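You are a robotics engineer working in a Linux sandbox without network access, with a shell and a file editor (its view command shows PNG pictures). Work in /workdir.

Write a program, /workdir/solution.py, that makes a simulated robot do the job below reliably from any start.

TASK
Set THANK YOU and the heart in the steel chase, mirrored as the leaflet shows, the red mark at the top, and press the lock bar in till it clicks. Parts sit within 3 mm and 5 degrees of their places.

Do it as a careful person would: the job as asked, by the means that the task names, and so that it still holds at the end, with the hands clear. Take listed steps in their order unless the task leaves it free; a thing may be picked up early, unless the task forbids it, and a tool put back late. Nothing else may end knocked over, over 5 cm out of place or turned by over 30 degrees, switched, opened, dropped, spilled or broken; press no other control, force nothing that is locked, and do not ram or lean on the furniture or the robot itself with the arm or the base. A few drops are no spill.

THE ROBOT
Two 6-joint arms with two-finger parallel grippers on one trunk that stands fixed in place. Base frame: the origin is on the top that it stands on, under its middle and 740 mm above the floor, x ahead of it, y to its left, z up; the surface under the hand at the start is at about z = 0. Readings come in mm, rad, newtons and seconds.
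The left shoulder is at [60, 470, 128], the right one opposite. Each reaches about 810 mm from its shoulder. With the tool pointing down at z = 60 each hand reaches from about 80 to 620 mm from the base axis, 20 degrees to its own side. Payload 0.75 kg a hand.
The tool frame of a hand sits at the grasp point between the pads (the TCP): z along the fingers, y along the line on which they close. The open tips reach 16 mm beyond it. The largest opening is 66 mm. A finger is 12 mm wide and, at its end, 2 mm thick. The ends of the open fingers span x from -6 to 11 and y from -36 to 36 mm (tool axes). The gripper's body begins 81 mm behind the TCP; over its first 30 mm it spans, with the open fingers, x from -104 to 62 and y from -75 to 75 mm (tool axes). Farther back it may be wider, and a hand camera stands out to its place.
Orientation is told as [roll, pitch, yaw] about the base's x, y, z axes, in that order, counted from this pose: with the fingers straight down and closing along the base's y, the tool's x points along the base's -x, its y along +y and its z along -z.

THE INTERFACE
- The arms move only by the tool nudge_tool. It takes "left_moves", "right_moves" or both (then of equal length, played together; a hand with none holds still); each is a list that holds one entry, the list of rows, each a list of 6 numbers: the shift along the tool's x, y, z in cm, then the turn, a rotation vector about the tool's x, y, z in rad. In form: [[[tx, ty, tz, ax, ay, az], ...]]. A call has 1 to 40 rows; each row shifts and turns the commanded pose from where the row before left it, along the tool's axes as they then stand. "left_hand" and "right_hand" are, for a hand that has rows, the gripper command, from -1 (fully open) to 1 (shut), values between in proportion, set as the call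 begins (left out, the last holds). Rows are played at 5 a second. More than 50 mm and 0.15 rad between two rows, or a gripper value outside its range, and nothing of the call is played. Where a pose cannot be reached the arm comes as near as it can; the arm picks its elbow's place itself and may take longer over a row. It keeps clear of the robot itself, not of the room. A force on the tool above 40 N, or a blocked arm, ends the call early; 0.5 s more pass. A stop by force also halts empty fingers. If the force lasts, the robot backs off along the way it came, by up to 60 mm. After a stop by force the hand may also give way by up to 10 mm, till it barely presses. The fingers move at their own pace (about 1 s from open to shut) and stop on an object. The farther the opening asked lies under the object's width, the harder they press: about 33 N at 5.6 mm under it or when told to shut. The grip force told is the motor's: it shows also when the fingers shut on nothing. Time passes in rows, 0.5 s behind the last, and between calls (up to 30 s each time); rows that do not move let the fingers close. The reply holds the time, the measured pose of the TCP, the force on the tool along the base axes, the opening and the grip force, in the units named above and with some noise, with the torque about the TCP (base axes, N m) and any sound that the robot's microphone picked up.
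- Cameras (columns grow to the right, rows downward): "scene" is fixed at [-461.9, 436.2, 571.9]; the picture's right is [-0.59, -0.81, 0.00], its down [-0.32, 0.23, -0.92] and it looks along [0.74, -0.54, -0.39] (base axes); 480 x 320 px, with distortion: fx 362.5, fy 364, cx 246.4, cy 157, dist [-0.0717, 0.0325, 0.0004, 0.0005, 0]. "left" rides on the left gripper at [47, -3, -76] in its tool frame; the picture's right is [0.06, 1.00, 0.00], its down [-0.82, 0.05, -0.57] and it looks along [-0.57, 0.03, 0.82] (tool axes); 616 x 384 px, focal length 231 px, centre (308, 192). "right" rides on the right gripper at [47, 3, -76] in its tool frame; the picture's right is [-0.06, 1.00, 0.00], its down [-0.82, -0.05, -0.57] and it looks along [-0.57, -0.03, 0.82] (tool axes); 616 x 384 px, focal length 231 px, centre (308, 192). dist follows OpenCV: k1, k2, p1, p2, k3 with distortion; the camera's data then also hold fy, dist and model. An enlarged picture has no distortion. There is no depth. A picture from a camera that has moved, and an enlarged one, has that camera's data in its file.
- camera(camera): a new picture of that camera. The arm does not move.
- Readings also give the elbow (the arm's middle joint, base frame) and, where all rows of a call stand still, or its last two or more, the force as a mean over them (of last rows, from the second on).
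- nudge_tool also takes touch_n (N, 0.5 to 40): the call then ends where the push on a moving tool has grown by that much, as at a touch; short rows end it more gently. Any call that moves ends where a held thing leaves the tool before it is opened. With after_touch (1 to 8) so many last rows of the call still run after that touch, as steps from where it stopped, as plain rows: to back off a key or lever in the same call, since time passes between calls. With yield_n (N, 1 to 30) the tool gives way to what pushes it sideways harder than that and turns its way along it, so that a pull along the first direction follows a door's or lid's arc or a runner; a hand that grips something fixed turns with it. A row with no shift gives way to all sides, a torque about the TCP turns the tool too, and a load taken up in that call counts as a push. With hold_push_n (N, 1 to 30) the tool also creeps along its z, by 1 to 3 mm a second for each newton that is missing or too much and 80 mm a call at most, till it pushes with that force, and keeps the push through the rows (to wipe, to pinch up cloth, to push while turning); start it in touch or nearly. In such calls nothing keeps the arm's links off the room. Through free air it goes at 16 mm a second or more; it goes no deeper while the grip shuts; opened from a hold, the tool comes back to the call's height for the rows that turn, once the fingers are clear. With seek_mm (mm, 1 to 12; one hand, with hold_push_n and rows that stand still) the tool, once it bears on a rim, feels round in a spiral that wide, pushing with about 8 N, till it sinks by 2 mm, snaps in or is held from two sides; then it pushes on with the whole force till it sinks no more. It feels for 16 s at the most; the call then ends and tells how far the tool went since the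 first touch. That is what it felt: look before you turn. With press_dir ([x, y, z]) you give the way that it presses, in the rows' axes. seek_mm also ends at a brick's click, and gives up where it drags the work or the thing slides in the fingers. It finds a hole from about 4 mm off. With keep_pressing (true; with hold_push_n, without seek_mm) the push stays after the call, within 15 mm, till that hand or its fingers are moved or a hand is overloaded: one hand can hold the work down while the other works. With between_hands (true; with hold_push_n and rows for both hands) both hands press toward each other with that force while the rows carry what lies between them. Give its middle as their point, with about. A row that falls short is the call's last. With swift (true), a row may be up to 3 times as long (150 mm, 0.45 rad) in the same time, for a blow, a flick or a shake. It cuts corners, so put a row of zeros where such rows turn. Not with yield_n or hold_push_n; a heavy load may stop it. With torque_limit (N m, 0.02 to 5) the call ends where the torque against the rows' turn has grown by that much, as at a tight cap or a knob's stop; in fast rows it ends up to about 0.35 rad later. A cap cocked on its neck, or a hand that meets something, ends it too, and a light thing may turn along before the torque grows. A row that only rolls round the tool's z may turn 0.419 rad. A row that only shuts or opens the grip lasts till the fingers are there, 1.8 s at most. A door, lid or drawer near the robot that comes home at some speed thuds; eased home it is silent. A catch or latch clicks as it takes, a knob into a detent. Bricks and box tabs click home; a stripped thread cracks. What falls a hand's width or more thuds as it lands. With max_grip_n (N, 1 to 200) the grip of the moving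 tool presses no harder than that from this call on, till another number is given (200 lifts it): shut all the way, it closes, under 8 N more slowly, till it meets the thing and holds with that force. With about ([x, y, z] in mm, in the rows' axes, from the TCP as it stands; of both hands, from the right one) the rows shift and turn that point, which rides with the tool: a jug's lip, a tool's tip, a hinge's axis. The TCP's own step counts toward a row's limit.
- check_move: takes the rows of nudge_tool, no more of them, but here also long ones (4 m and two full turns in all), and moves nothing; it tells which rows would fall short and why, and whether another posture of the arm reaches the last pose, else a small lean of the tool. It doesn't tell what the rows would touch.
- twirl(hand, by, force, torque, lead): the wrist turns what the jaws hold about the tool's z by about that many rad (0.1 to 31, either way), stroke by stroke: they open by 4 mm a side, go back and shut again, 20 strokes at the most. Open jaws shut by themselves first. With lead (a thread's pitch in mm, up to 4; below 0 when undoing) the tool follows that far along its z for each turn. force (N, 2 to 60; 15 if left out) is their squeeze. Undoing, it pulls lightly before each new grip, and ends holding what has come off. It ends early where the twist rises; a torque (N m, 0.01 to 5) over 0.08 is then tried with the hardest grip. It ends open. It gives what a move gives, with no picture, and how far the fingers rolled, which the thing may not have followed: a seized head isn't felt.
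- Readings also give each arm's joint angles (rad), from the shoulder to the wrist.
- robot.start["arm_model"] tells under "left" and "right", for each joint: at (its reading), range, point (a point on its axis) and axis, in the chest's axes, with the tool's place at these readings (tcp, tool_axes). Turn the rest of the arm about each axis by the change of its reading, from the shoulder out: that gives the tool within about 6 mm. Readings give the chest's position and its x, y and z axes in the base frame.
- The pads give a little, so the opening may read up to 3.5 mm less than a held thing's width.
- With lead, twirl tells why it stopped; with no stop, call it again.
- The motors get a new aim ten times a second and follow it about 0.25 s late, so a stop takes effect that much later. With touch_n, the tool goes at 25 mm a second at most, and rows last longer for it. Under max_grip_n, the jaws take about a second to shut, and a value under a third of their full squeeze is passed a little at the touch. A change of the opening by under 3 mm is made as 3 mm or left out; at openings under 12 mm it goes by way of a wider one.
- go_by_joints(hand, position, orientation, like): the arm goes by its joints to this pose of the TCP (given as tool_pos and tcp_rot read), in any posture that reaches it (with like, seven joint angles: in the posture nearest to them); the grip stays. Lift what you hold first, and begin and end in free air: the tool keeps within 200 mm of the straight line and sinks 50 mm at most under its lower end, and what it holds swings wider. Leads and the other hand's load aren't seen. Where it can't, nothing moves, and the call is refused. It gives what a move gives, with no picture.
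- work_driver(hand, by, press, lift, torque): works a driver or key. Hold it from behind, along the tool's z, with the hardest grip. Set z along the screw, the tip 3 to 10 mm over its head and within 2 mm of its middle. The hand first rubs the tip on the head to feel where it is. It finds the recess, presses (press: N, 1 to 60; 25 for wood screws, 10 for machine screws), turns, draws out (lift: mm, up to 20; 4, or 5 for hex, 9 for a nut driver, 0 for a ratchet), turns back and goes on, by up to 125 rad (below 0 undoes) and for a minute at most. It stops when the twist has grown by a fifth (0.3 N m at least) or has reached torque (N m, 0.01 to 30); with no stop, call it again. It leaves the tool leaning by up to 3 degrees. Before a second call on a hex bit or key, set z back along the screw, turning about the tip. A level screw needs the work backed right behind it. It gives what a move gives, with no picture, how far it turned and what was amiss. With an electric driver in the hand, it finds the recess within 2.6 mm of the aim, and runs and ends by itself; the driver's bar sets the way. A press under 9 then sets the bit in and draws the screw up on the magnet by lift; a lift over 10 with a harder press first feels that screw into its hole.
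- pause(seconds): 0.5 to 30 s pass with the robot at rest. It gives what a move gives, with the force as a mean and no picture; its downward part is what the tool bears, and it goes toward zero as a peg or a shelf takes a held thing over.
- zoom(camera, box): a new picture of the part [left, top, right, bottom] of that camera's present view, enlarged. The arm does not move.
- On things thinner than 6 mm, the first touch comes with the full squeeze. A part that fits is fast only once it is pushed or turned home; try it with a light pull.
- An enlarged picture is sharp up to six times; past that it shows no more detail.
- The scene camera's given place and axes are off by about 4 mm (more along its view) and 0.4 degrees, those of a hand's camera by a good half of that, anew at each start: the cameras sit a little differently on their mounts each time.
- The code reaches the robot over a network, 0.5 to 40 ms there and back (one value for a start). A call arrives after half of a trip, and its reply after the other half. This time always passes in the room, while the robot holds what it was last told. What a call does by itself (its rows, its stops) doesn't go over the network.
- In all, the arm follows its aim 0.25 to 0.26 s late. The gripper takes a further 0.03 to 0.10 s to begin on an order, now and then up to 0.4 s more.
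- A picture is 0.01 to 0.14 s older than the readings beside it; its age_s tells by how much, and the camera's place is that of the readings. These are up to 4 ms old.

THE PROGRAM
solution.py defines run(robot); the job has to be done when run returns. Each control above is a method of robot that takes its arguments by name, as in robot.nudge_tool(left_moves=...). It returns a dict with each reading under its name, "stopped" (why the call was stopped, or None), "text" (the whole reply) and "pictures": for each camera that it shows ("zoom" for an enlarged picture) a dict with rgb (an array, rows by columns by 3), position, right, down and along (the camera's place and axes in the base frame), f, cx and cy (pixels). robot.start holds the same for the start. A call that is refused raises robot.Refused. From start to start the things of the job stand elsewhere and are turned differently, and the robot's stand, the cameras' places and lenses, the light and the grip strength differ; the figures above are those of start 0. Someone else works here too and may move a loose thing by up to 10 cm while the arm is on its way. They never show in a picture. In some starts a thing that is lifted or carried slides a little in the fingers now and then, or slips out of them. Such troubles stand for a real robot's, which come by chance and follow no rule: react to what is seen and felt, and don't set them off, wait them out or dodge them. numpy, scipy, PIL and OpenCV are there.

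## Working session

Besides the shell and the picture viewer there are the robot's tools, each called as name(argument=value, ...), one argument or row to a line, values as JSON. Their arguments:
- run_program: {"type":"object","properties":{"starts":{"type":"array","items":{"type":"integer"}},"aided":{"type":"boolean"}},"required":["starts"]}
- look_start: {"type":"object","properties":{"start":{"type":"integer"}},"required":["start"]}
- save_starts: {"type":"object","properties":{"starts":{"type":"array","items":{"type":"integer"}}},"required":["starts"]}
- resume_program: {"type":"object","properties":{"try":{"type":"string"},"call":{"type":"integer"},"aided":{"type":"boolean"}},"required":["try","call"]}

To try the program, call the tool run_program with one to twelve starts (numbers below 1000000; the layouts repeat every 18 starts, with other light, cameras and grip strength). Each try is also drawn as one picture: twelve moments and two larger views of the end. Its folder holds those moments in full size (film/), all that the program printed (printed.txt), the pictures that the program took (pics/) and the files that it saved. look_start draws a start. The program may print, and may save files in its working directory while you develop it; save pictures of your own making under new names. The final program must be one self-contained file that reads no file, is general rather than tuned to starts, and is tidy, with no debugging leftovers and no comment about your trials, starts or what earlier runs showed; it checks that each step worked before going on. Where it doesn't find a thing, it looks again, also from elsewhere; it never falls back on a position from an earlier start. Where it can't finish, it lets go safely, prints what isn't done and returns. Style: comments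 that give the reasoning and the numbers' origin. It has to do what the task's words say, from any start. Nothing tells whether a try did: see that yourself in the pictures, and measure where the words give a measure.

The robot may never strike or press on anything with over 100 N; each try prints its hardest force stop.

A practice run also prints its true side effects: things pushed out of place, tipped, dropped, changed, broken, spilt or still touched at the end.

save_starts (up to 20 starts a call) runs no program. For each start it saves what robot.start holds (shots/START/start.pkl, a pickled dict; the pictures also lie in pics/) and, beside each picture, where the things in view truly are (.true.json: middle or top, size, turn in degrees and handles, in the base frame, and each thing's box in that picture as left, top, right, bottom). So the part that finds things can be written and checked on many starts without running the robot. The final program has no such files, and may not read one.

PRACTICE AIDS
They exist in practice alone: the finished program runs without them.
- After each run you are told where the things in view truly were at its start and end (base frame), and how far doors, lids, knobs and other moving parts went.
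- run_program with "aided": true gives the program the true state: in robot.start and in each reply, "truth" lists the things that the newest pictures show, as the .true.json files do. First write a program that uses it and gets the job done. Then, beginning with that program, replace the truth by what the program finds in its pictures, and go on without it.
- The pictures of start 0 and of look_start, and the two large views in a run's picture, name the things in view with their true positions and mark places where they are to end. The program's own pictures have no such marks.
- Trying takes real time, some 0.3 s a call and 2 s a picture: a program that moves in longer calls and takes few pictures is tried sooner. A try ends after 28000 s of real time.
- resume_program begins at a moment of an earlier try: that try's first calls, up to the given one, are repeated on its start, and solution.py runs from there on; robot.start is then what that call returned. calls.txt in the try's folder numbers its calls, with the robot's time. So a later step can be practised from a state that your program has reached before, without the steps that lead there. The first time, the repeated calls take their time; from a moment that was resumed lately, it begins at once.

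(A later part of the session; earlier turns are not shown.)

```bash
cd /workdir && cat src/50_plan.py src/60_bench.py
```

```text
# ----------------------------------------------------------------------------
# Room for the hand, and ways to hold things.
# ----------------------------------------------------------------------------

TIP = np.array([3.8, 0, 16])            # midway between the fingertips, in the tool's frame

# The outline of the gripper's body as the robot's description gives it, and of the camera.
BODY_POINTS = np.vstack([np.mgrid[-104:62:2j, -75:75:9j, -81:-140:2j].reshape(3, -1).T,
                         np.mgrid[-80:38:6j, -75:75:3j, -81:-80].reshape(3, -1).T,
                         [(x, y, z) for x, z in ((64, -64), (77, -83)) for y in (-21, 0, 21)]])

# The bench, the mast between the arms (with the berth that the robot keeps from it) and
# the arms' feet.
FIXTURES = Shape("fixtures", [((-200, -900, -99), (900, 900, 0)), ((-45, -45, 0), (45, 45, 125)),
                              ((-120, -40, 0), (25, 40, 400)), ((-40, 385, 0), (145, 570, 200)),
                              ((-40, -570, 0), (145, -385, 200))], 1)
# The board and the slanted leaflet behind it, in the frame in which the chase was first seen.
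BOARD_SHAPE = Shape("board", [((-380, -105, -BOARD), (380, 255, 0))], 1)
LEAFLET = Shape("leaflet", [((-260, 0, 0), (260, 200, 340))], 1)
LEAFLET_STAND = shift((0, 250, -BOARD)) @ spin(X, -34 * DEG)
# Where on the board, in that frame, a part may be put down to be taken anew.
STAGES = (shift(np.mgrid[-200:200:7j, -45:135:4j, 0:1].reshape(3, -1).T)[:, None]
          @ spin(Z, np.arange(12) * np.pi / 6)).reshape(-1, 4, 4)


def hand_points(opening):
    """Points all over the fingers and the gripper's body, in the tool's frame."""
    hulls = np.array([finger_hull(opening, side) for side in (1, -1)])
    shares = np.array([0, 0.07, 0.14, 0.22, 0.32, 0.5, 0.75, 1])[:, None, None, None]
    return np.vstack([(hulls[:, :4] + shares * (hulls[:, 4:] - hulls[:, :4])).reshape(-1, 3),
                      BODY_POINTS])


def room(points, things, margins=0):
    """The least distance from the points (... x n x 3) to the things; negative inside one."""
    least = np.full(points.shape[:-2], np.inf)
    for shape, pose in things:
        local = (points - pose[:3, 3]) @ pose[:3, :3]
        for low, high in shape.boxes:
            out = np.maximum(low - local, local - high)
            distance = norm(np.maximum(out, 0), axis=-1) + np.minimum(out.max(-1), 0)
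            least = np.minimum(least, (distance - margins).min(-1))
    return least


def lean_of(pose):
    """The angle between the fingers and straight down."""
    return np.arccos(np.clip(-pose[..., 2, 2], -1, 1))


def attitudes():
    """Tool rotations to choose views from: every heading, leaning up to 36 degrees any way."""
    leans = [np.zeros(3)] + [lean * DEG * np.array([np.cos(a), np.sin(a), 0])
                             for lean in (12, 24, 36) for a in np.arange(12) * np.pi / 6]
    headings = turn(np.outer(np.arange(24) * np.pi / 12, Z))
    return (turn(leans)[:, None] @ headings @ TOOL_DOWN).reshape(-1, 3, 3)


ATTITUDES = attitudes()
# Lines of sight in the tool's frame: along the middle of the strip that the fingers leave
# clear, 12 degrees off their direction, and through the gap between them, 36 degrees off.
OVER_FINGERS, BETWEEN_FINGERS = turn(np.outer((-12 * DEG, -36 * DEG), Y)) @ Z


def grasp_width(part, grasp):
    """A grasp is the tool's pose in the part's frame. The lock bar is held by its handle."""
    return np.ptp(part.boxes[-1], axis=0)[abs(grasp[:3, 1]).argmax()]


def grasps_of(part):
    """Grasps across the part's length or width, from every side round that line."""
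    grasps = []
    for closing in (X, -X, Y, -Y):
        for angle in np.arange(-180, 180, 7.5) * DEG:
            along = turn(closing * angle) @ -Z
            rot = np.c_[np.cross(closing, along), closing, along]
            if abs(angle) < 25 * DEG:       # the 10 mm wide tips dip on one side as they slant
                tip = (part.hold + 5 * abs(np.sin(angle))) * Z
            else:
                tip = part.boxes[-1].mean(0) - 2 * along
            grasps.append(frame(rot, tip - rot @ TIP))
    return [grasp for grasp in grasps if grasp_width(part, grasp) < 50]


def suits_chase(part, grasp):
    """Rows leave no room for fingers at the sides, nor the rim for fingers that hold too low."""
    tip = apply(grasp, [TIP])[0]
    return abs(grasp[1, 1]) > 0.98 and lean_of(grasp) < 28 * DEG and tip[2] > part.hold - 2.5


def effort(arm, tools, opening, things):
    """What it costs the arm to come down to each tool pose; infinite where it can't."""
    cost = np.maximum(arm.strain(tools), arm.strain(shift(40 * Z) @ tools))
    cost += (lean_of(tools) / (30 * DEG)) ** 2
    points, fine = hand_points(opening), np.isfinite(cost)
    # The farther a point lies from the fingertips, the less sure is its place.
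    free = room(apply(tools[fine], points), things, 0.06 * (TIP[2] - points[:, 2]))
    cost[fine] += np.where(free > 0, np.maximum(4 - free, 0) ** 2 / 4, np.inf)
    return cost


Plan = namedtuple("Plan", "cost arm grasp goal final")
NO_PLAN = Plan(np.inf, None, None, None, False)


def plan_direct(part, holds, chase, things):
    """The best of the holds, each (cost, arm, grasp), to set the part in the chase with."""
    plans = [NO_PLAN]
    for cost, arm, grasp in holds:
        if suits_chase(part, grasp):
            costs = cost + effort(arm, chase @ part.places @ grasp, 50, things)
            plans.append(Plan(costs.min(), arm, grasp, part.places[costs.argmin()], True))
    return min(plans, key=lambda plan: plan.cost)


def plan_staged(part, holds, rest, next_holds, stages, things):
    """The best way to put the part on a free stage, turned by rest, for one of the next holds."""
    def on_stages(rot):
        return stages @ shift(-apply(rot, part.corners)[:, 2].min() * Z) @ rot

    # Round the part there must be room for the fingers, also on the next visit.
    low, high = part.corners.min(0) - 16, part.corners.max(0) + 16
    outline = apply(on_stages(rest), low + (high - low) * np.mgrid[0:1:9j, 0:1:5j, 0:1:5j].reshape(3, -1).T)
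    outline[..., 2] = BOARD + 8
    stages = stages[room(outline, things) > 4]
    onward = np.full(len(stages), np.inf)
    for cost, arm, grasp in next_holds:
        onward = np.minimum(onward, cost + effort(arm, on_stages(rest) @ grasp, 50, []))
    best = NO_PLAN
    for cost, arm, grasp in sorted(holds, key=lambda hold: hold[0]):
        # Let go tipped by up to 16 degrees, a part drops into its rest; it takes 35 to topple.
        for angle in np.array([0, 8, -8, 16, -16]) * DEG:
            goals = on_stages(rest @ spin(grasp[:3, 1], angle))
            costs = cost + onward + (angle / (10 * DEG)) ** 2
            lean = lean_of(goals @ grasp)
            hopeful = (costs + (lean / (30 * DEG)) ** 2 < best.cost) & (lean < 60 * DEG)
            if hopeful.any():
                goals, costs = goals[hopeful], costs[hopeful]
                costs += effort(arm, goals @ grasp, grasp_width(part, grasp) + 12, things)
                if costs.min() < best.cost:
                    best = Plan(costs.min(), arm, grasp, goals[costs.argmin()], False)
    return best


# ----------------------------------------------------------------------------
# The bench: moving over it and finding the things on it.
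# ----------------------------------------------------------------------------

def on_bench(point):
    """The part of the bench that the arms work on, short of the leaflet and its pictures."""
    return -60 < point[0] < 570 and abs(point[1]) < 560


def sweep(near):
    """Points that cover the bench in pictures of 240 by 380 mm, the nearest first."""
    points = np.mgrid[80:460:4j, -385:385:6j, 20:21].reshape(3, -1).T
    return points[np.argsort(norm(points - near, axis=1))]


def misfit(part, pose):
    """The step from the part's place to its pose in the chase's frame."""
    steps = gap(part.places, pose)
    return steps[norm(steps[:, 3:], axis=1).argmin()]


class Bench:
    """The arms, and what they have seen of the things on the bench."""

    def __init__(self, robot):
        self.arms = [Arm(robot, "left"), Arm(robot, "right")]
        self.calibration = Calibration(self.arms)
        self.fixtures = [(FIXTURES, np.eye(4))]
        self.loose = {}                     # the loose parts' poses, as last seen
        self.set = {}                       # the poses of those in the chase, in its frame
        self.held = None                    # the part in the working arm's hand
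        self.grasp = None                   # the tool's pose in the held part's frame
        self.working = None                 # the arm that is not parked
        self.near = np.array([300, 0, 20])  # where a search begins; at first where both arms reach
        self.glimpses = []                  # (part, place) of what wasn't seen well enough

    @property
    def chase(self):
        return self.calibration.chase

    @property
    def missing(self):
        return [part for part in PARTS if part not in [*self.loose, *self.set, self.held]]

    def hand_and_load(self):
        """Points over the open hand and the corners of what it holds, in the tool's frame."""
        load = [apply(inv(self.grasp), self.held.corners)] if self.held else []
        return np.vstack([hand_points(66)] + load)

    def forme(self, chase):
        """The chase at this pose and the parts set in it, as (shape, pose) pairs."""
        return [(CHASE, chase)] + [(part, chase @ pose) for part, pose in self.set.items()]

    def things(self, but=None):
        forme = [] if self.calibration.first_chase is None else self.forme(self.chase)
        return [thing for thing in forme + list(self.loose.items()) if thing[0] is not but]

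    def travel(self, arm, goal, **options):
        """Go up, across and down.

        Across, all of the hand and its load passes 14 mm over the highest thing on the bench,
        and no higher, so that a part that slips out hasn't far to fall. The hand turns only
        180 mm or more from the mast, as its body sweeps round by 130 mm.
        """
        if self.working not in (arm, None):
            self.park(self.working)
        self.working = arm
        if arm.command is None:
            arm.anchor()
        start, points = arm.aim, self.hand_and_load()
        tops = [apply(pose, shape.corners)[:, 2].max() for shape, pose in self.things()]
        over = max([BOARD + FLOOR + FACE] + tops) + 14
        way = np.concatenate([[start, start], arm.between(start, goal, 10), [goal]])
        if norm(gap(start, goal)[3:]) > 0.3 or norm(gap(start, goal)[:2]) > 60:
            way[1:-1, :2, 3] *= np.maximum(180 / norm(way[1:-1, :2, 3], axis=1, keepdims=True), 1)
        way[:, 2, 3] += np.maximum(over - apply(way, points)[..., 2].min(1), 0)
        arm.arrive(*way, goal, **options)

    def park(self, arm):
        """Out of the other arm's way, over its own end of the bench."""
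        self.working = arm
        self.travel(arm, frame(TOOL_DOWN, (290, 0.9 * arm.shoulder[1], 170)), within=30)
        self.working = None

    def view(self, target, distance, sight=-Z, arms=None, heading=None, line=OVER_FINGERS):
        """Bring a camera to that distance from the target, looking nearly along sight.

        heading is the wish for the tool's x. Returns the arm, or None if neither gets there.
        """
        best, sights, hand = (np.inf, None, None), ATTITUDES @ line, self.hand_and_load()
        for arm in arms or ([self.working] if self.held else self.arms):
            poses = frame(ATTITUDES, target - distance * sights - ATTITUDES @ arm.mount()[:3, 3])
            # Nothing on the bench stands 65 mm high; a hand that would come lower stays farther off.
            low = np.maximum(65 - apply(poses, hand)[..., 2].min(1), 0)
            poses = shift(sights * (low / sights[:, 2])[:, None]) @ poses
            cost = 0.3 * arm.strain(poses) + (norm(sights - sight, axis=1) / 0.25) ** 2
            cost += 0.3 * abs(arm.motors_for(poses) - arm.goal).max(1) + (arm is not self.working)
            if heading is not None:
                cost += (norm(ATTITUDES[:, :, 0] - heading, axis=1) / 0.4) ** 2
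            cost[room(apply(poses, hand), self.fixtures) < 20] = np.inf
            if cost.min() < best[0]:
                best = (cost.min(), arm, poses[cost.argmin()])
        _, arm, pose = best
        if arm:
            try:
                self.travel(arm, pose, opening=None if self.held else 66, within=30, rest=3)
            except Halted:
                if self.held:
                    raise
                return None
        return arm

    def find_chase(self, near):
        for target in [near, *sweep(near)]:
            arm = self.view(target, 320)
            if arm:
                pic = arm.picture()
                for guess in guess_chase(pic, on_bench):
                    fit = track(pic, CHASE, guess, spread((4, 4, 8), (2, 2, 6)), self.forme(guess)[1:])
                    if fit.score > 0.65 and fit.seen > 500:
                        self.calibration.start_chase(fit.pose)
                        return
        raise Unfinished("the chase was not found")

    def calibrate(self, arm):
        """View the chase with the hand turned and leaning every way."""
        target = apply(self.chase, [RIM * Z])[0]
        out = unit((target - arm.shoulder) * (1, 1, 0))
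        across = np.cross(Z, out)
        views = [(290, 0.4 * out, -out), (250, 0.2 * out + 0.4 * across, -across),
                 (250, 0.4 * out, out), (250, 0.2 * out - 0.4 * across, across), (200, 0.1 * out, -out)]
        seen = 0
        for distance, slant, heading in views:
            if self.view(target, distance, unit(slant - Z), [arm], heading):
                seen += self.calibration.see_chase(arm, arm.picture(target, 230), self.things(CHASE))
        return seen >= 4

    def get_bearings(self):
        for arm in self.arms:
            seen = self.calibration.see_fingers(arm, arm.picture(apply(arm.pose, [10 * Z])[0], 70))
            self.park(arm)
            if not seen:
                self.calibration.see_fingers(arm, arm.picture(apply(arm.pose, [10 * Z])[0], 70))
        self.find_chase(self.near)
        self.fixtures[1:] = [(BOARD_SHAPE, self.chase), (LEAFLET, self.chase @ LEAFLET_STAND)]
        for arm in sorted(self.arms, key=lambda arm: arm is not self.working):
            if not self.calibrate(arm):
                self.find_chase(self.chase[:3, 3])
                if not self.calibrate(arm):
                    raise Unfinished(f"the {arm.side} camera did not make out the chase")
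        self.fixtures[1:] = [(BOARD_SHAPE, self.chase), (LEAFLET, self.chase @ LEAFLET_STAND)]

    def notice(self, pic):
        """Enter the loose parts that the picture shows, and return their fits."""
        wanted = [part for part in PARTS if part not in self.set and part is not self.held]
        taken, seen = self.forme(self.chase), {}
        for merit, part, fit in detect(pic, wanted, on_bench, taken):
            middle = apply(fit.pose, [part.middle])
            if merit < 0.5 or part in seen or room(middle, taken[1:]) < 3:
                continue                    # a better match has taken that name or that place
            # Cut off by the frame, even the board's edge passes for a bar.
            if merit > 0.65 and pic.clear(pic.project(apply(fit.pose, part.edges[:, :3]))).mean() > 0.9:
                seen[part], self.loose[part] = fit, fit.pose
                taken.append((part, fit.pose))
            else:
                self.glimpses.append((part, middle[0]))
        return seen

    def scan(self, target, distance, span, **options):
        """Look for parts round the target, if any is missing; returns a list of the picture."""
        arm = self.missing and self.view(target, distance, **options)
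        if not arm:
            return []
        pic = arm.picture(target, span)
        self.notice(pic)
        pic.blurs.clear()
        return [pic]

    def plainest(self, pictures):
        """What in the pictures has the body of a missing block, as plain_blocks, the best first."""
        wanted = [part for part in self.missing if part.ink]
        found = [entry for pic in pictures for entry in plain_blocks(pic, wanted, on_bench, self.things())]
        return sorted(found, key=lambda entry: -entry[0])

    def inspect(self, middle):
        """Look for the type of a block that shows none from above, from each of its sides."""
        above = self.plainest(self.scan(middle, 190, 110))
        if not above or above[0][0] < 0.6:
            return
        score, part, pose = above[0]
        middle, missing = apply(pose, [part.middle])[0], self.missing
        for side in np.vstack([pose[:3, :3].T[::-1], -pose[:3, :3].T[::-1]]):
            if abs(side[2]) < 0.7 and self.missing == missing:
                self.scan(middle, 220, 110, sight=unit(-1.2 * side - Z), line=BETWEEN_FINGERS)
        down = [entry for entry in above if entry[2][2, 2] < -0.7]
        if self.missing == missing and down and down[0][0] > 0.8:
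            self.loose[down[0][1]] = down[0][2]

    def locate(self):
        """Search till every part's place is known: from above first, in the end also slanting."""
        self.glimpses, visited = [], []
        pictures = [pic for target in [self.near, *sweep(self.near)] for pic in self.scan(target, 320, 240)]
        for part, place in self.glimpses[:]:
            if part in self.missing:
                pictures += self.scan(place, 230, 170)
        for score, part, pose in self.plainest(pictures):
            middle = apply(pose, [part.middle])[0]
            if score > 0.5 and len(visited) < 8 and all(norm(middle - old) > 25 for old in visited):
                visited.append(middle)
                self.inspect(middle)
        for sight in (unit(-X - Z), unit(X - Z)):
            for target in sweep(self.near):
                self.scan(target, 300, 220, sight=sight, line=BETWEEN_FINGERS)
        if self.missing:
            raise Unfinished("not found: " + ", ".join(part.name for part in self.missing))

    def look_closely(self, part, arm, tool):
        """See the part from just behind a tool pose, so that the same errors hold for both.

        A part that isn't there counts as missing.
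        """
        self.near, span = apply(self.loose[part], [part.middle])[0], 70 + part.size[0]
        if not self.view(self.near, 100 + 0.6 * span, tool[:3, :3] @ OVER_FINGERS, [arm], tool[:3, 0]):
            return False
        pic, last = arm.picture(self.near, span), self.loose.pop(part)
        fits = [track(pic, part, last, spread(4, 4), self.things()), self.notice(pic).get(part, NO_FIT)]
        merits = [fit.score if part.ink and not faces(pic, fit.pose) else merit_of(pic, part, fit, self.things(part))
                  for fit in fits]
        if max(merits) > 0.55:
            self.loose[part] = fits[np.argmax(merits)].pose
        return part in self.loose

    def see_forme(self):
        """A picture of the chase from above that bears out where the chase is."""
        for distance in (220, 260, 300):
            target = apply(self.chase, [RIM * Z])[0]
            arm = self.view(target, distance)
            if arm:
                pic = arm.picture(target, 0.85 * distance)
                if self.calibration.see_chase(arm, pic, self.things(CHASE)):
                    return pic
            self.calibration.loosen_chase(3, 2)
            if distance == 260:
                self.find_chase(target)
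        raise Unfinished("the chase was lost from sight")

    def check(self):
        """Measure the parts in the chase; one that isn't at its place counts as missing."""
        self.calibration.loosen_chase(0.7, 0.3)
        pic = self.see_forme()
        for part, pose in list(self.set.items())[::-1]:
            others = self.things(part)
            # A block has room to drop flat, but a bar may hang with one end on the rim.
            cov = spread((2, 2, 0.3), (0.3, 0.3, 2)) if part.ink else spread(2, (0.3, 2, 1), self.chase[:3, :3])
            pose = shift((0, 0, FLOOR - pose[2, 3])) @ levelled(part, pose)
            fit = track(pic, part, self.chase @ pose, cov, others)
            self.set[part] = inv(self.chase) @ fit.pose
            if merit_of(pic, part, fit, others) < 0.4 or not near_place(part, self.set[part]):
                del self.set[part]
                self.near = self.chase[:3, 3]


def near_place(part, pose):
    """Whether a part stands so that the pushes still to come will bring it home."""
    slack = (5, 18 if part is SPACER else 5, 3.5, 6 * DEG, 3 * DEG, 8 * DEG)
    return (abs(misfit(part, pose)) < slack).all()
```

```bash
cd /workdir && cat src/30_vision.py dev/hook.py
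```

```text
# ----------------------------------------------------------------------------
# Vision: a shape's edges are laid over a picture and pulled onto the edges there.
# ----------------------------------------------------------------------------

# A fitted pose, its covariance, the share of the edges in view that the picture bears
# out, and the length (mm) of the edges in view.
Fit = namedtuple("Fit", "pose cov score seen")
NO_FIT = Fit(np.eye(4), np.eye(6), 0.0, 0.0)

# Fixed draws from a normal distribution, with which a pose's uncertainty is searched.
DRAWS = np.random.default_rng(0).normal(size=(900, 6)) * np.linspace(0, 1.5, 900)[:, None] ** 0.3


def best_of(*fits):
    return max(fits, key=lambda fit: fit.score)


def sample(image, pixels):
    """The image between its pixels; pixels is any stack of (column, row)."""
    flat = pixels.reshape(len(pixels), -1, 2).astype(np.float32)
    values = cv2.remap(image, flat, None, cv2.INTER_LINEAR, borderMode=cv2.BORDER_REPLICATE)
    return values.reshape(pixels.shape[:-1] + image.shape[2:])


class Picture:
    """A hand-camera picture with the camera's pose; the hand's own fingers are masked."""

    def __init__(self, data, motors, pose, fingers):
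        self.motors, self.pose, self.f = motors, pose, data["f"]
        self.centre = np.array([data["cx"], data["cy"]]) - 0.5
        self.lab = cv2.cvtColor(data["rgb"].astype(np.float32) / 255, cv2.COLOR_RGB2Lab)
        self.chroma = norm(self.lab[..., 1:], axis=2)
        # Type is both dark and grey; wood, even in shade, and the mat are neither.
        self.light = cv2.GaussianBlur(self.lab[..., 0] + 0.8 * self.chroma, (0, 0), 0.5)
        self.blurs = {}
        self.mask = np.zeros(self.chroma.shape, np.uint8)
        for points in fingers:
            outline = cv2.convexHull(np.round(self.project(points)).astype(np.int32))
            cv2.fillConvexPoly(self.mask, outline, 1)
            cv2.polylines(self.mask, [outline], True, 1, round(self.f / 40))

    def blurred(self, sigma):
        sigma = round(sigma * 4) / 4
        if sigma not in self.blurs:
            self.blurs[sigma] = cv2.GaussianBlur(self.lab, (0, 0), sigma)
        return self.blurs[sigma]

    def project(self, points):
        local = (points - self.pose[:3, 3]) @ self.pose[:3, :3]
        return local[..., :2] / np.maximum(local[..., 2:], 1) * self.f + self.centre

    def rays(self, pixels):
        flat = (np.asarray(pixels) - self.centre) / self.f
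        return unit(np.insert(flat, 2, 1, axis=-1)) @ self.pose[:3, :3].T

    def on_level(self, pixels, height):
        """Where the pixels' rays meet a level plane; far away for rays that don't go down."""
        rays = self.rays(pixels)
        return self.pose[:3, 3] + rays * (self.pose[2, 3] - height) / np.maximum(-rays[..., 2:], 0.01)

    def clear(self, pixels, shape=None):
        """Which pixels are within the picture and, unless these are sought, off the fingers."""
        inside = ((pixels > 2) & (pixels < np.array(self.mask.shape[::-1]) - 3)).all(-1)
        return inside & ((sample(self.mask, pixels) == 0) | isinstance(shape, Fingers))

    def scale(self, point):
        """Pixels per mm at a point."""
        return self.f / max((point - self.pose[:3, 3]) @ self.pose[:3, 2], 20)


def behind(points, eye, things):
    """Which points are hidden from the eye by the boxes of the (shape, pose) pairs."""
    hidden = np.zeros(len(points), bool)
    for shape, pose in things:
        start = apply(inv(pose), points)
        way = apply(inv(pose), [eye]) - start + 1e-9
        for low, high in shape.boxes:       # shrunk, so that a box's own edges stay in view
            a, b = (low + 0.4 - start) / way, (high - 0.4 - start) / way
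            enter, leave = np.minimum(a, b).max(1), np.maximum(a, b).min(1)
            hidden |= (leave > np.maximum(enter, 0)) & (enter < 1)
    return hidden


def edges_in_view(pic, shape, pose, others):
    edges = shape.edges
    to_eye = apply(inv(pose), [pic.pose[:3, 3]]) - edges[:, :3]
    a, b = (to_eye * edges[:, 6:9]).sum(1) > 0, (to_eye * edges[:, 9:12]).sum(1) > 0
    edges = edges[np.where(edges[:, 12] > 0, a & b, a | b)]
    return edges[~behind(apply(pose, edges[:, :3]), pic.pose[:3, 3], [(shape, pose), *others])]


def edge_pixels(pic, edges, pose):
    """The edge points in the picture, and the unit normals there (to the edges' right)."""
    pixels = pic.project(apply(pose, edges[:, :3]))
    along = unit(pic.project(apply(pose, edges[:, :3] + 0.01 * edges[:, 3:6])) - pixels + 1e-12)
    return pixels, along[..., ::-1] * (-1, 1)


def find_edges(pic, pixels, normals, dark, reach):
    """Along each normal, the offset and contrast of the best edge within reach pixels."""
    step = max(reach / 8, 0.4)
    offsets = np.arange(-10, 11) * step
    across = pixels[:, None, None] + offsets[:, None, None] * normals[:, None, None]
    along = np.arange(-1, 2)[:, None] * (normals[:, ::-1] * (1, -1))[:, None, None]
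    profile = sample(pic.blurred(max(0.75, 0.8 * step)), across + along * max(1, step)).mean(2)
    slope = (profile[:, 2:] - profile[:, :-2]) / (2 * min(step, 1))
    contrast = norm(slope, axis=2)
    # The type's edges count only where they run from dark to light.
    contrast = np.where(dark[:, None] > 0, np.maximum(slope[..., 0], 0), contrast)
    before, peak, after = contrast[:, :-2], contrast[:, 1:-1], contrast[:, 2:]
    merit = np.sqrt(peak) * np.exp(-0.5 * (offsets[2:-2] / reach) ** 2)
    merit *= (peak >= before) & (peak > after)
    best = np.arange(len(pixels)), merit.argmax(1)
    bend = np.minimum(before[best] - 2 * peak[best] + after[best], -1e-6)
    fine = np.clip(0.5 * (before[best] - after[best]) / bend, -1, 1)
    return offsets[2:-2][best[1]] + step * fine, peak[best] * (merit[best] > 0)


def refine(pic, shape, pose, prior, cov, others=(), reach=3.0):
    """Robust least squares on the edges from pose on, held by the prior and its covariance.

    reach is how far (mm) the edges are looked for at first; it shrinks to half a mm.
    """
    scale, stiffness = pic.scale(pose[:3, 3]), inv(cov)
    last = max(2.0, 0.5 * scale)
    for window in np.geomspace(max(reach * scale, last), last, 5):
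        edges = edges_in_view(pic, shape, pose, others)
        if len(edges):
            edges = edges[pic.clear(edge_pixels(pic, edges, pose)[0], shape)]
        if len(edges) < 12:
            return NO_FIT
        pixels, normals = edge_pixels(pic, edges, pose)
        offset, contrast = find_edges(pic, pixels, normals, edges[:, 13], window)
        found = pixels + normals * offset[:, None]
        # Grain gives contrasts up to 0.7; points under 4 px apart tell nothing new.
        trust = np.clip((contrast - 0.7) / 1.5, 0, 1)
        noise = window / 4
        for _ in range(3):
            points = apply(pose, edges[:, :3])
            local = (points - pic.pose[:3, 3]) @ pic.pose[:3, :3]
            error = ((found - pic.project(points)) * normals).sum(1)
            pull = np.c_[normals, -(normals * local[:, :2]).sum(1) / local[:, 2]]
            pull = (pull * pic.f / local[:, 2:]) @ pic.pose[:3, :3].T
            jacobian = np.c_[pull, np.cross(points - pose[:3, 3], pull)]
            weight = trust * min(1, shape.spacing * scale / 4) / (2 * noise) ** 2
            weight = weight / (1 + (error / noise) ** 2) ** 2
            normal = jacobian.T @ (jacobian * weight[:, None]) + stiffness
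            pose = nudged(pose, np.linalg.solve(
                normal, jacobian.T @ (weight * error) + stiffness @ gap(pose, prior)))
    score = (trust * (abs(error) < 0.45 * last)).mean()
    return Fit(pose, inv(normal), score, len(edges) * shape.spacing)


def track(pic, shape, prior, cov, others=()):
    """Find a shape whose pose is roughly known: try poses all over cov, refine the best."""
    edges = edges_in_view(pic, shape, prior, others)
    if len(edges) < 12:
        return NO_FIT
    edges = edges[::1 + len(edges) // 120]
    poses = nudged(prior, DRAWS @ np.linalg.cholesky(cov).T)
    pixels, normals = edge_pixels(pic, edges, poses)
    # The blur bridges the gaps between the tried poses.
    scatter = np.median(norm(pixels - pixels[0], axis=2))
    sigma = np.clip(scatter / 8, 1, 6)
    slopes = [sample(cv2.Sobel(pic.blurred(sigma), -1, *d) * sigma / 8, pixels)
              for d in ((1, 0), (0, 1))]
    square = ((slopes[0] * normals[..., :1] + slopes[1] * normals[..., 1:]) ** 2).sum(2)
    agree = (square / ((slopes[0] ** 2 + slopes[1] ** 2).sum(2) + 8)) ** 2
    merit = np.where(pic.clear(pixels, shape), agree, 0.1).mean(1) - 0.002 * (DRAWS ** 2).sum(1)
    reach = max(2.0, 3 * sigma / pic.scale(prior[:3, 3]))
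    fits = [refine(pic, shape, poses[i], prior, cov, others, reach) for i in np.argsort(-merit)[:4]]
    return best_of(*fits)


def blots(pic, masks, smallest, largest, on_bench):
    """The pixels of each connected patch of the masks whose size (mm2) and place can be right."""
    for mask in masks:
        count, labels, stats, centres = cv2.connectedComponentsWithStats(
            (mask & (pic.mask == 0)).astype(np.uint8))
        for i in np.flatnonzero(stats[1:, cv2.CC_STAT_AREA] > 15) + 1:
            point = pic.on_level(centres[i], 20)
            area = stats[i, cv2.CC_STAT_AREA] / pic.scale(point) ** 2
            if smallest < area < largest and on_bench(point):
                left, top, width, height = stats[i, :4]
                patch = labels[top:top + height, left:left + width] == i
                yield np.argwhere(patch)[:, ::-1] + (left, top)


def resting(pic, part, rot, pixel, point):
    """The pose with this rotation that shows the part's point at the pixel, lying on the bench."""
    height = BOARD / 2 + (rot @ point)[2] - (part.corners @ rot[2]).min()
    return frame(rot, pic.on_level(pixel, height) - rot @ point)


def guess_blocks(pic, wanted, on_bench):
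    """Name dark blots by their shape, whatever the slant, and guess the blocks' poses.

    The map that gives a type the blot's centre and spread is fixed but for one turn, so
    only that is searched. Its foreshortening tells the slant, up to a mirror image.
    """
    usual = np.median(pic.light[pic.mask == 0])
    levels = [pic.light < usual * share for share in (0.3, 0.42, 0.54, 0.66, 0.78, 0.9)]
    turns = spin(Z, np.arange(0, 360, 6) * DEG)[:, :2, :2] * (1, -1)
    for blot in blots(pic, levels, 40, 1100, on_bench):
        centre, root = blot.mean(0), np.linalg.cholesky(np.cov(blot.T) + np.eye(2) / 12)
        ray = pic.rays(centre)
        per_pixel = (pic.rays(centre + np.eye(2)) - ray).T
        distance = norm(pic.on_level(centre, 22) - pic.pose[:3, 3])
        for part in BLOCKS:
            middle, own_root, grid, _ = part.ink
            maps = root @ turns @ inv(own_root)
            sizes = np.linalg.svd(per_pixel @ maps, compute_uv=False) * distance
            maps = maps[(abs(sizes[:, 0] - 1.05) < 0.3) & (sizes[:, 1] > 0.25)]
            if part not in wanted or not len(maps):
                continue
            seen = sample(pic.light, centre + (grid - middle) @ maps.swapaxes(1, 2))
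            likeness = likeness_of(seen, part.ink_at(grid))
            if likeness.max() < 0.55:
                continue
            flat = per_pixel @ maps[likeness.argmax()]
            _, (long, short), (_, slant) = np.linalg.svd(flat, full_matrices=False)
            depth = np.outer(ray, slant) * np.sqrt(1 - (short / long) ** 2)
            for axes in (flat / long + depth, flat / long - depth):
                rot = squared(np.c_[axes, np.cross(*axes.T)])
                if rot[2, 2] > -0.4:
                    yield likeness.max(), part, resting(pic, part, rot, centre, np.r_[middle, FACE])


def stretch(pic, blot, height):
    """A blot's direction, length and width on a level plane, and the pixel of its middle."""
    points = pic.on_level(blot, height)[:, :2].astype(np.float32)
    centre, (a, b), angle = cv2.minAreaRect(points)
    return (angle + 90 * (b > a)) * DEG, max(a, b), min(a, b), pic.project(np.r_[centre, height])


def red_blots(pic, on_bench):
    """The lock bar's handle and the chase's mark are the only strong red on the bench."""
    a, b = pic.lab[..., 1], pic.lab[..., 2]
    return blots(pic, [(a > 24) & (b < 1.15 * a)], 120, 2000, on_bench)


def guess_spacer(pic, on_bench):
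    """The spacer is a long patch of a brown that is redder than the bench and the blocks."""
    soft = pic.blurred(1)
    hue = np.arctan2(soft[..., 2], soft[..., 1]) / DEG
    masks = [(hue > 15) & (hue < top) & (pic.chroma > 10) for top in (58, 66, 74, 100)]
    for blot in blots(pic, masks, 900, 4000, on_bench):
        yaw, length, _, pixel = stretch(pic, blot, 15)
        if 95 < length < 135:
            for roll in (0, 90 * DEG):
                rot = (spin(Z, yaw) @ spin(X, roll))[:3, :3]
                yield 1.0, SPACER, resting(pic, SPACER, rot, pixel, SPACER.middle)


def guess_lock(pic, on_bench):
    """From a red patch, the brass body is sought all round: yellow, and 111 mm long."""
    soft = pic.blurred(1)
    yellow = np.clip(soft[..., 2] - abs(soft[..., 1]), 0, 45)
    body = np.mgrid[-50:50:21j, 0:1, 5.5:6].reshape(3, -1).T
    for blot in red_blots(pic, on_bench):
        for roll in (0, 94 * DEG):          # on its side it tips onto the handle
            rots = (spin(Z, np.arange(0, 360, 4) * DEG) @ spin(X, roll))[:, :3, :3]
            poses = np.array([resting(pic, LOCK, rot, blot.mean(0), 24.5 * Z) for rot in rots])
            merit = sample(yellow, pic.project(apply(poses, body))).mean(1)
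            if merit.max() > 12:
                yield 1.0, LOCK, poses[merit.argmax()]


def guess_chase(pic, on_bench):
    """The red mark runs along the chase's top wall, 58 mm from its middle."""
    for blot in red_blots(pic, on_bench):
        yaw, _, _, pixel = stretch(pic, blot, BOARD + RIM)
        for angle in (yaw, yaw + np.pi):
            yield shift(pic.on_level(pixel, BOARD + RIM)) @ spin(Z, angle) @ shift((0, -58, -RIM))


def levelled(part, pose, pivot=None):
    """The pose turned about a point of the part (its middle) till it rests on its lowest face."""
    rot, pivot = pose[:3, :3], part.middle if pivot is None else pivot
    axis = abs(rot[2]).argmax()
    up = rot[:, axis] * np.sign(rot[2, axis])
    if part is LOCK and axis == 1:
        up = unit(up - np.tan(4 * DEG) * rot[:, 2])
    across = np.cross(up, Z)
    rot = turn(across * np.arccos(min(up[2], 1)) / max(norm(across), 1e-9)) @ rot
    return frame(rot, apply(pose, [pivot])[0] - rot @ pivot)


def likeness_of(seen, ink):
    """The correlation (along the last axis) of darkness in the picture with the share of ink."""
    seen, ink = (unit(v - v.mean(-1, keepdims=True) + 1e-6) for v in (seen, ink))
    return -(seen * ink).sum(-1)


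def faces(pic, pose):
    """Whether a block at this pose shows its type to the camera, slanting 70 degrees at most."""
    return unit(pic.pose[:3, 3] - pose[:3, 3] - BODY * pose[:3, 2]) @ pose[:3, 2] > 0.34


def looks_right(pic, part, pose, others=()):
    """How like the part the surfaces at this pose look, up to 1; edges alone can deceive."""
    if part.ink:
        points = apply(pose, np.insert(part.ink.grid, 2, BODY, axis=1))
    else:
        points = apply(pose, np.mgrid[-50:50:21j, 0:1, 6:7].reshape(3, -1).T)
    pixels = pic.project(points)
    shown = pic.clear(pixels) & ~behind(points, pic.pose[:3, 3], others)
    if shown.mean() < 0.5 or (part.ink and not faces(pic, pose)):
        return 0.0
    if part.ink:
        # A ray is dark if it meets the type at any height; the lens blurs by about a pixel.
        rays = pic.rays(pixels[shown, None] + np.mgrid[-1:1:2j, -1:1:2j].reshape(2, -1).T) @ pose[:3, :3]
        eye = apply(inv(pose), [pic.pose[:3, 3]])[0]
        ink = np.max([part.ink_at(eye[:2] + rays[..., :2] * (height - eye[2]) / rays[..., 2:])
                      for height in np.linspace(BODY, FACE, 3)], axis=0)
        return likeness_of(sample(pic.light, pixels[shown]), ink.mean(1))
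    # The spacer's hue is about 60 degrees, that of brass about 80.
    _, a, b = np.median(sample(pic.lab, pixels)[shown], axis=0)
    return float(30 < np.arctan2(b, a) / DEG < 73 if part is SPACER else b > 2 * abs(a))


def settle(pic, part, guess, others=()):
    """Fit a part from a rough guess: flat on a face, unless a slant fits clearly better."""
    def fitted(start, cov):
        fit = refine(pic, part, start, start, cov, others)
        if 0.3 < fit.score < 0.8 or not part.ink:       # it may have stuck halfway
            fit = best_of(fit, track(pic, part, fit.pose, np.minimum(cov, spread(4, 6)), others))
        return fit

    if not part.ink:
        guess = track(pic, part, guess, spread((4, 4, 6), (3, 3, 7)), others).pose
    free = fitted(guess, spread(8, 15))
    level = levelled(part, free.pose if free.score > 0.6 else guess, part.size[2] * Z)
    flat = fitted(level, spread(8, (0.7, 0.7, 15)))
    return flat if flat.score > free.score - 0.08 else free


def merit_of(pic, part, fit, others=()):
    """A fit's score, cut where the look is wrong: the right type gives over 0.9, others less."""
    likeness = looks_right(pic, part, fit.pose, others)
    return fit.score * np.clip((likeness - 0.7) / 0.25, 0, 1.2) * min(fit.seen / 200, 1)


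def detect(pic, wanted, on_bench, things=()):
    """Everything that may be one of the wanted parts, as (merit, part, fit), the best first."""
    guesses = list(guess_blocks(pic, wanted, on_bench))
    if SPACER in wanted:
        guesses += guess_spacer(pic, on_bench)
    if LOCK in wanted:
        guesses += guess_lock(pic, on_bench)
    found, tried = [], []
    for _, part, guess in sorted(guesses, key=lambda guess: -guess[0]):
        steps = [gap(guess, pose) for other, pose in tried if other is part]
        if len(steps) > 5 or any(norm(s[:3]) < 5 and norm(s[3:]) < 0.2 for s in steps):
            continue
        tried.append((part, guess))
        others = [(other, pose) for other, pose in things if other is not part]
        fits = [settle(pic, part, guess, others)]
        if part.name == "H":                # its bar sits 0.55 mm high, which tells its top
            fits.append(settle(pic, part, fits[0].pose @ spin(Z, np.pi), others))
        found += [(merit_of(pic, part, fit, others), part, fit) for fit in fits]
    return sorted(found, key=lambda entry: -entry[0])


def plain_blocks(pic, wanted, on_bench, things):
    """What may be a wanted block that doesn't show its type, as (score, part, pose).

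    Its top face is a rectangle that is lighter or redder than what lies round it.
    """
    masks = [image > level for image in (pic.light, pic.blurred(1.5)[..., 1])
             for level in np.linspace(*np.percentile(image[pic.mask == 0], (30, 99.8)), 16)]
    # Face down, on its side or on its end, each either way along the rectangle.
    rests = spin(Z, np.array([[0], [90 * DEG]])) @ frame(turn([np.pi * X, 90 * DEG * Y, 90 * DEG * X]))
    tried = []
    for blot in blots(pic, masks, 330, 2000, on_bench):
        yaw, length, width, pixel = stretch(pic, blot, 25)
        place = pic.on_level(pixel, 25)
        if (length > 60 or width < 15 or len(blot) / pic.scale(place) ** 2 < 0.7 * length * width
                or any(norm(place - old) < 2 for old in tried)):
            continue
        tried.append(place)
        for part in wanted:
            for rot in (spin(Z, yaw) @ rests)[..., :3, :3].reshape(-1, 3, 3):
                top = part.middle + rot[2] * (abs(rot[2]) @ part.size) / 2
                guess = resting(pic, part, rot, pixel, top)
                fit = refine(pic, part.body, guess, guess, spread(6, (2, 2, 10)), things)
                if fit.seen > 100 and room(apply(fit.pose, [part.middle]), things) > 5:
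                    yield fit.score, part, fit.pose


# ======== development hooks ========
import pickle, time, traceback
np.set_printoptions(suppress=True,linewidth=220,precision=1)
import builtins,re as _re
OUT=open('trace.txt','w')
def print(*a,**k):
    t=' '.join(str(x) for x in a);OUT.write(t+'\n');OUT.flush()
    if _re.search(r'RECOVER|SLID|MISSING|heard|stop|Stop|Not done|type is set|inspected|press|take None|close \S+ False|calls',t): builtins.print(t[:220])
LOG=[];STATS=dict(calls=0,pics=0)
class Spy:
    def __init__(s,r): s._r=r;s.start=r.start;s.Refused=r.Refused;s.truth={t['name']:t for t in r.start.get('truth',[])};s.clock=0
    def __getattr__(s,n):
        f=getattr(s._r,n)
        def g(**k):
            r=f(**k);STATS['calls']+=1
            if n in('zoom','camera'):STATS['pics']+=1
            if STATS['pics']>260 or STATS['calls']>1300: raise SystemError('dev budget')
            s.clock=r.get('clock',s.clock)
            for t in r.get('truth',[]):s.truth[t['name']]=t
            ex=[l for l in r['text'].split('\n') if l and not l.startswith(('left_','right_','chest','clock','left joints','right joints'))]
            if ex and n not in('zoom','camera'):print('   [%d %s]'%(STATS['calls'],n),ex)
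            s.last=r
            return r
        return g
_pic=Arm.picture
def picture(s,*a,**k):
    p=_pic(s,*a,**k);r=s.robot.last
    p.n=STATS['calls'];p.data=list(r['pictures'].values())[0]
    LOG.append(dict(kind='pic',n=p.n,h=s.side,data=p.data,q=p.motors,pose=p.pose.copy(),errors=s.errors.copy(),mount=s.given_mount,opening=s.opening,truth=dict(s.robot.truth)))
    return p
Arm.picture=picture
def yaw(M): return np.degrees(np.arctan2(M[1,0],M[0,0]))
def tilt(M): return np.degrees(np.arccos(np.clip(M[2,2],-1,1)))
def ps(M): return '%s y%.1f t%.1f'%(M[:3,3],yaw(M),tilt(M))
U6=np.array([1,1,1,57.3,57.3,57.3])
_track=track;LAST={}
def track(pic,shape,prior,cov,others=()):
    f=_track(pic,shape,prior,cov,others);LAST['fit']=f;LAST['prior']=prior
    LOG.append(dict(kind='fit',n=getattr(pic,'n',0),name=shape.name,cam=pic.pose.copy(),prior=prior,cov=cov,pose=f.pose,score=f.score,others=[(a.name,b) for a,b in others]))
    return f
_upd=Calibration.update
def update(s,arm,pic,shape,*a):
    ok=_upd(s,arm,pic,shape,*a);f=LAST['fit']
    if not ok or f.score<0.7 or norm(gap(LAST['prior'],f.pose)[:3])>2: print(' #%d cal'%pic.n,arm.side,shape.name,ok,'%.2f/%d'%(f.score,f.seen),'innov',gap(LAST['prior'],f.pose)*U6,'' if s.first_chase is None else 'chase '+ps(s.chase))
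    return ok
Calibration.update=update
def dump(): pickle.dump(LOG,open('log.pkl','wb'));print(STATS)
def trace(cls,name,show):
    f=getattr(cls,name)
    def g(s,*a,**k):
        r=f(s,*a,**k)
        try: show(s,r,*a,**k)
        except Exception: traceback.print_exc()
        return r
    setattr(cls,name,g)
TN={p:('letter %s block'%p.name.lower() if len(p.name)==1 else {'heart':'heart block','spacer':'spacer bar'}.get(p.name,p.name)) for p in PARTS}
def tr(b,p):
    t=b.arms[0].robot.truth.get(TN[p]);return '' if not t else 'TRUE %s y%d t%d'%(t['centre'],t['yaw'],t['tilt'])
def N(): return '#%d'%STATS['calls']
def gs(g): return 'tip %s lean %.1f cl %s'%(apply(g,[TIP])[0],lean_of(g)/DEG,g[:3,1].round(2).tolist())
def mid(p,M): return '%s y%.1f t%.1f'%(apply(M,[p.middle])[0],yaw(M),tilt(M))
trace(Bench,'locate',lambda s,r:print(N(),'located',' '.join('%s%s t%d'%(p.name[:2],apply(m,[p.middle])[0].round().astype(int).tolist(),tilt(m)) for p,m in s.loose.items())))
trace(Bench,'inspect',lambda s,r,m:print(N(),'inspected',m,[p.name for p in s.missing]))
trace(Bench,'look_closely',lambda s,r,p,*a:print(N(),'close',p.name,r,p in s.loose and mid(p,s.loose[p]),tr(s,p)))
def show_plan(s,r,p,h,rest):
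    t=('plan',p.name,'%.1f'%r.cost)+(() if r.arm is None else (r.arm.side,'final' if r.final else 'stage '+ps(r.goal),gs(r.grasp)))
    if t[3:5]!=LAST.get('plan',t[:0])[3:5] or t[1]!=LAST['plan'][1]: print(N(),*t)
    LAST['plan']=t
trace(Job,'plan',show_plan)
trace(Job,'take',lambda s,r,*a:print(N(),'take',s.held and (s.held.name,gs(s.grasp)),s.working.opening,'last fit %.2f'%LAST['fit'].score,gap(LAST['prior'],LAST['fit'].pose)*U6))
trace(Job,'see_held',lambda s,r,a:print(N(),'held','%.2f/%d'%(LAST['fit'].score,LAST['fit'].seen),gs(s.grasp),'moved',gap(LAST['prior'],LAST['fit'].pose)*U6,'SLID' if r[1] else ''))
trace(Job,'recover',lambda s,r:print(N(),'RECOVER',s.held and s.held.name))
_merit=merit_of;MER={}
def merit_of(pic,part,fit,others=()):
    MER[part]=m=_merit(pic,part,fit,others);return m
def show_check(s,r):
    L=list(s.set.items());L=L if LOCK in s.set else [e for i,e in enumerate(L) if i==len(L)-1 or MER.get(e[0],0)<0.65 or abs(misfit(*e)[:2]).max()>1.8]
    print(N(),'check',len(s.set),' | '.join('%s %.2f %s'%(p.name,MER.get(p,0),(misfit(p,m)*U6)[[0,1,5] if p.ink else slice(6)]) for p,m in L),'MISSING '+str([p.name for p in s.missing]) if s.missing else '')
trace(Bench,'check',show_check)
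trace(Arm,'press',lambda s,r,**k:print(N(),'press',k,s.pose[:3,3],s.read('wrist_force'),s.reply['stopped'],s.clicked))
_rel=Job.release
def release(s,arm,play):
    print(N(),'release',s.held.name,'miss',gap(arm.aim,arm.pose)*U6,'F',arm.read('wrist_force'));return _rel(s,arm,play)
Job.release=release
VERB=[False]
def show_play(s,r,*a,**k):
    if VERB[0]: print('   ',N(),s.side[0],'aim',s.aim[:3,3],'miss',gap(s.aim,s.pose)*U6,'F',np.array(s.read('wrist_force')),'w',s.opening)
trace(Arm,'play',show_play)
def verbose(cls,name):
    f=getattr(cls,name)
    def g(*a,**k):
        VERB[0]=True
        try: return f(*a,**k)
        finally: VERB[0]=False
    setattr(cls,name,g)

_run=run
def run(robot):
    robot=Spy(robot)
    try: _run(robot)
    except Exception: traceback.print_exc(file=__import__('sys').stdout)
    dump()
```

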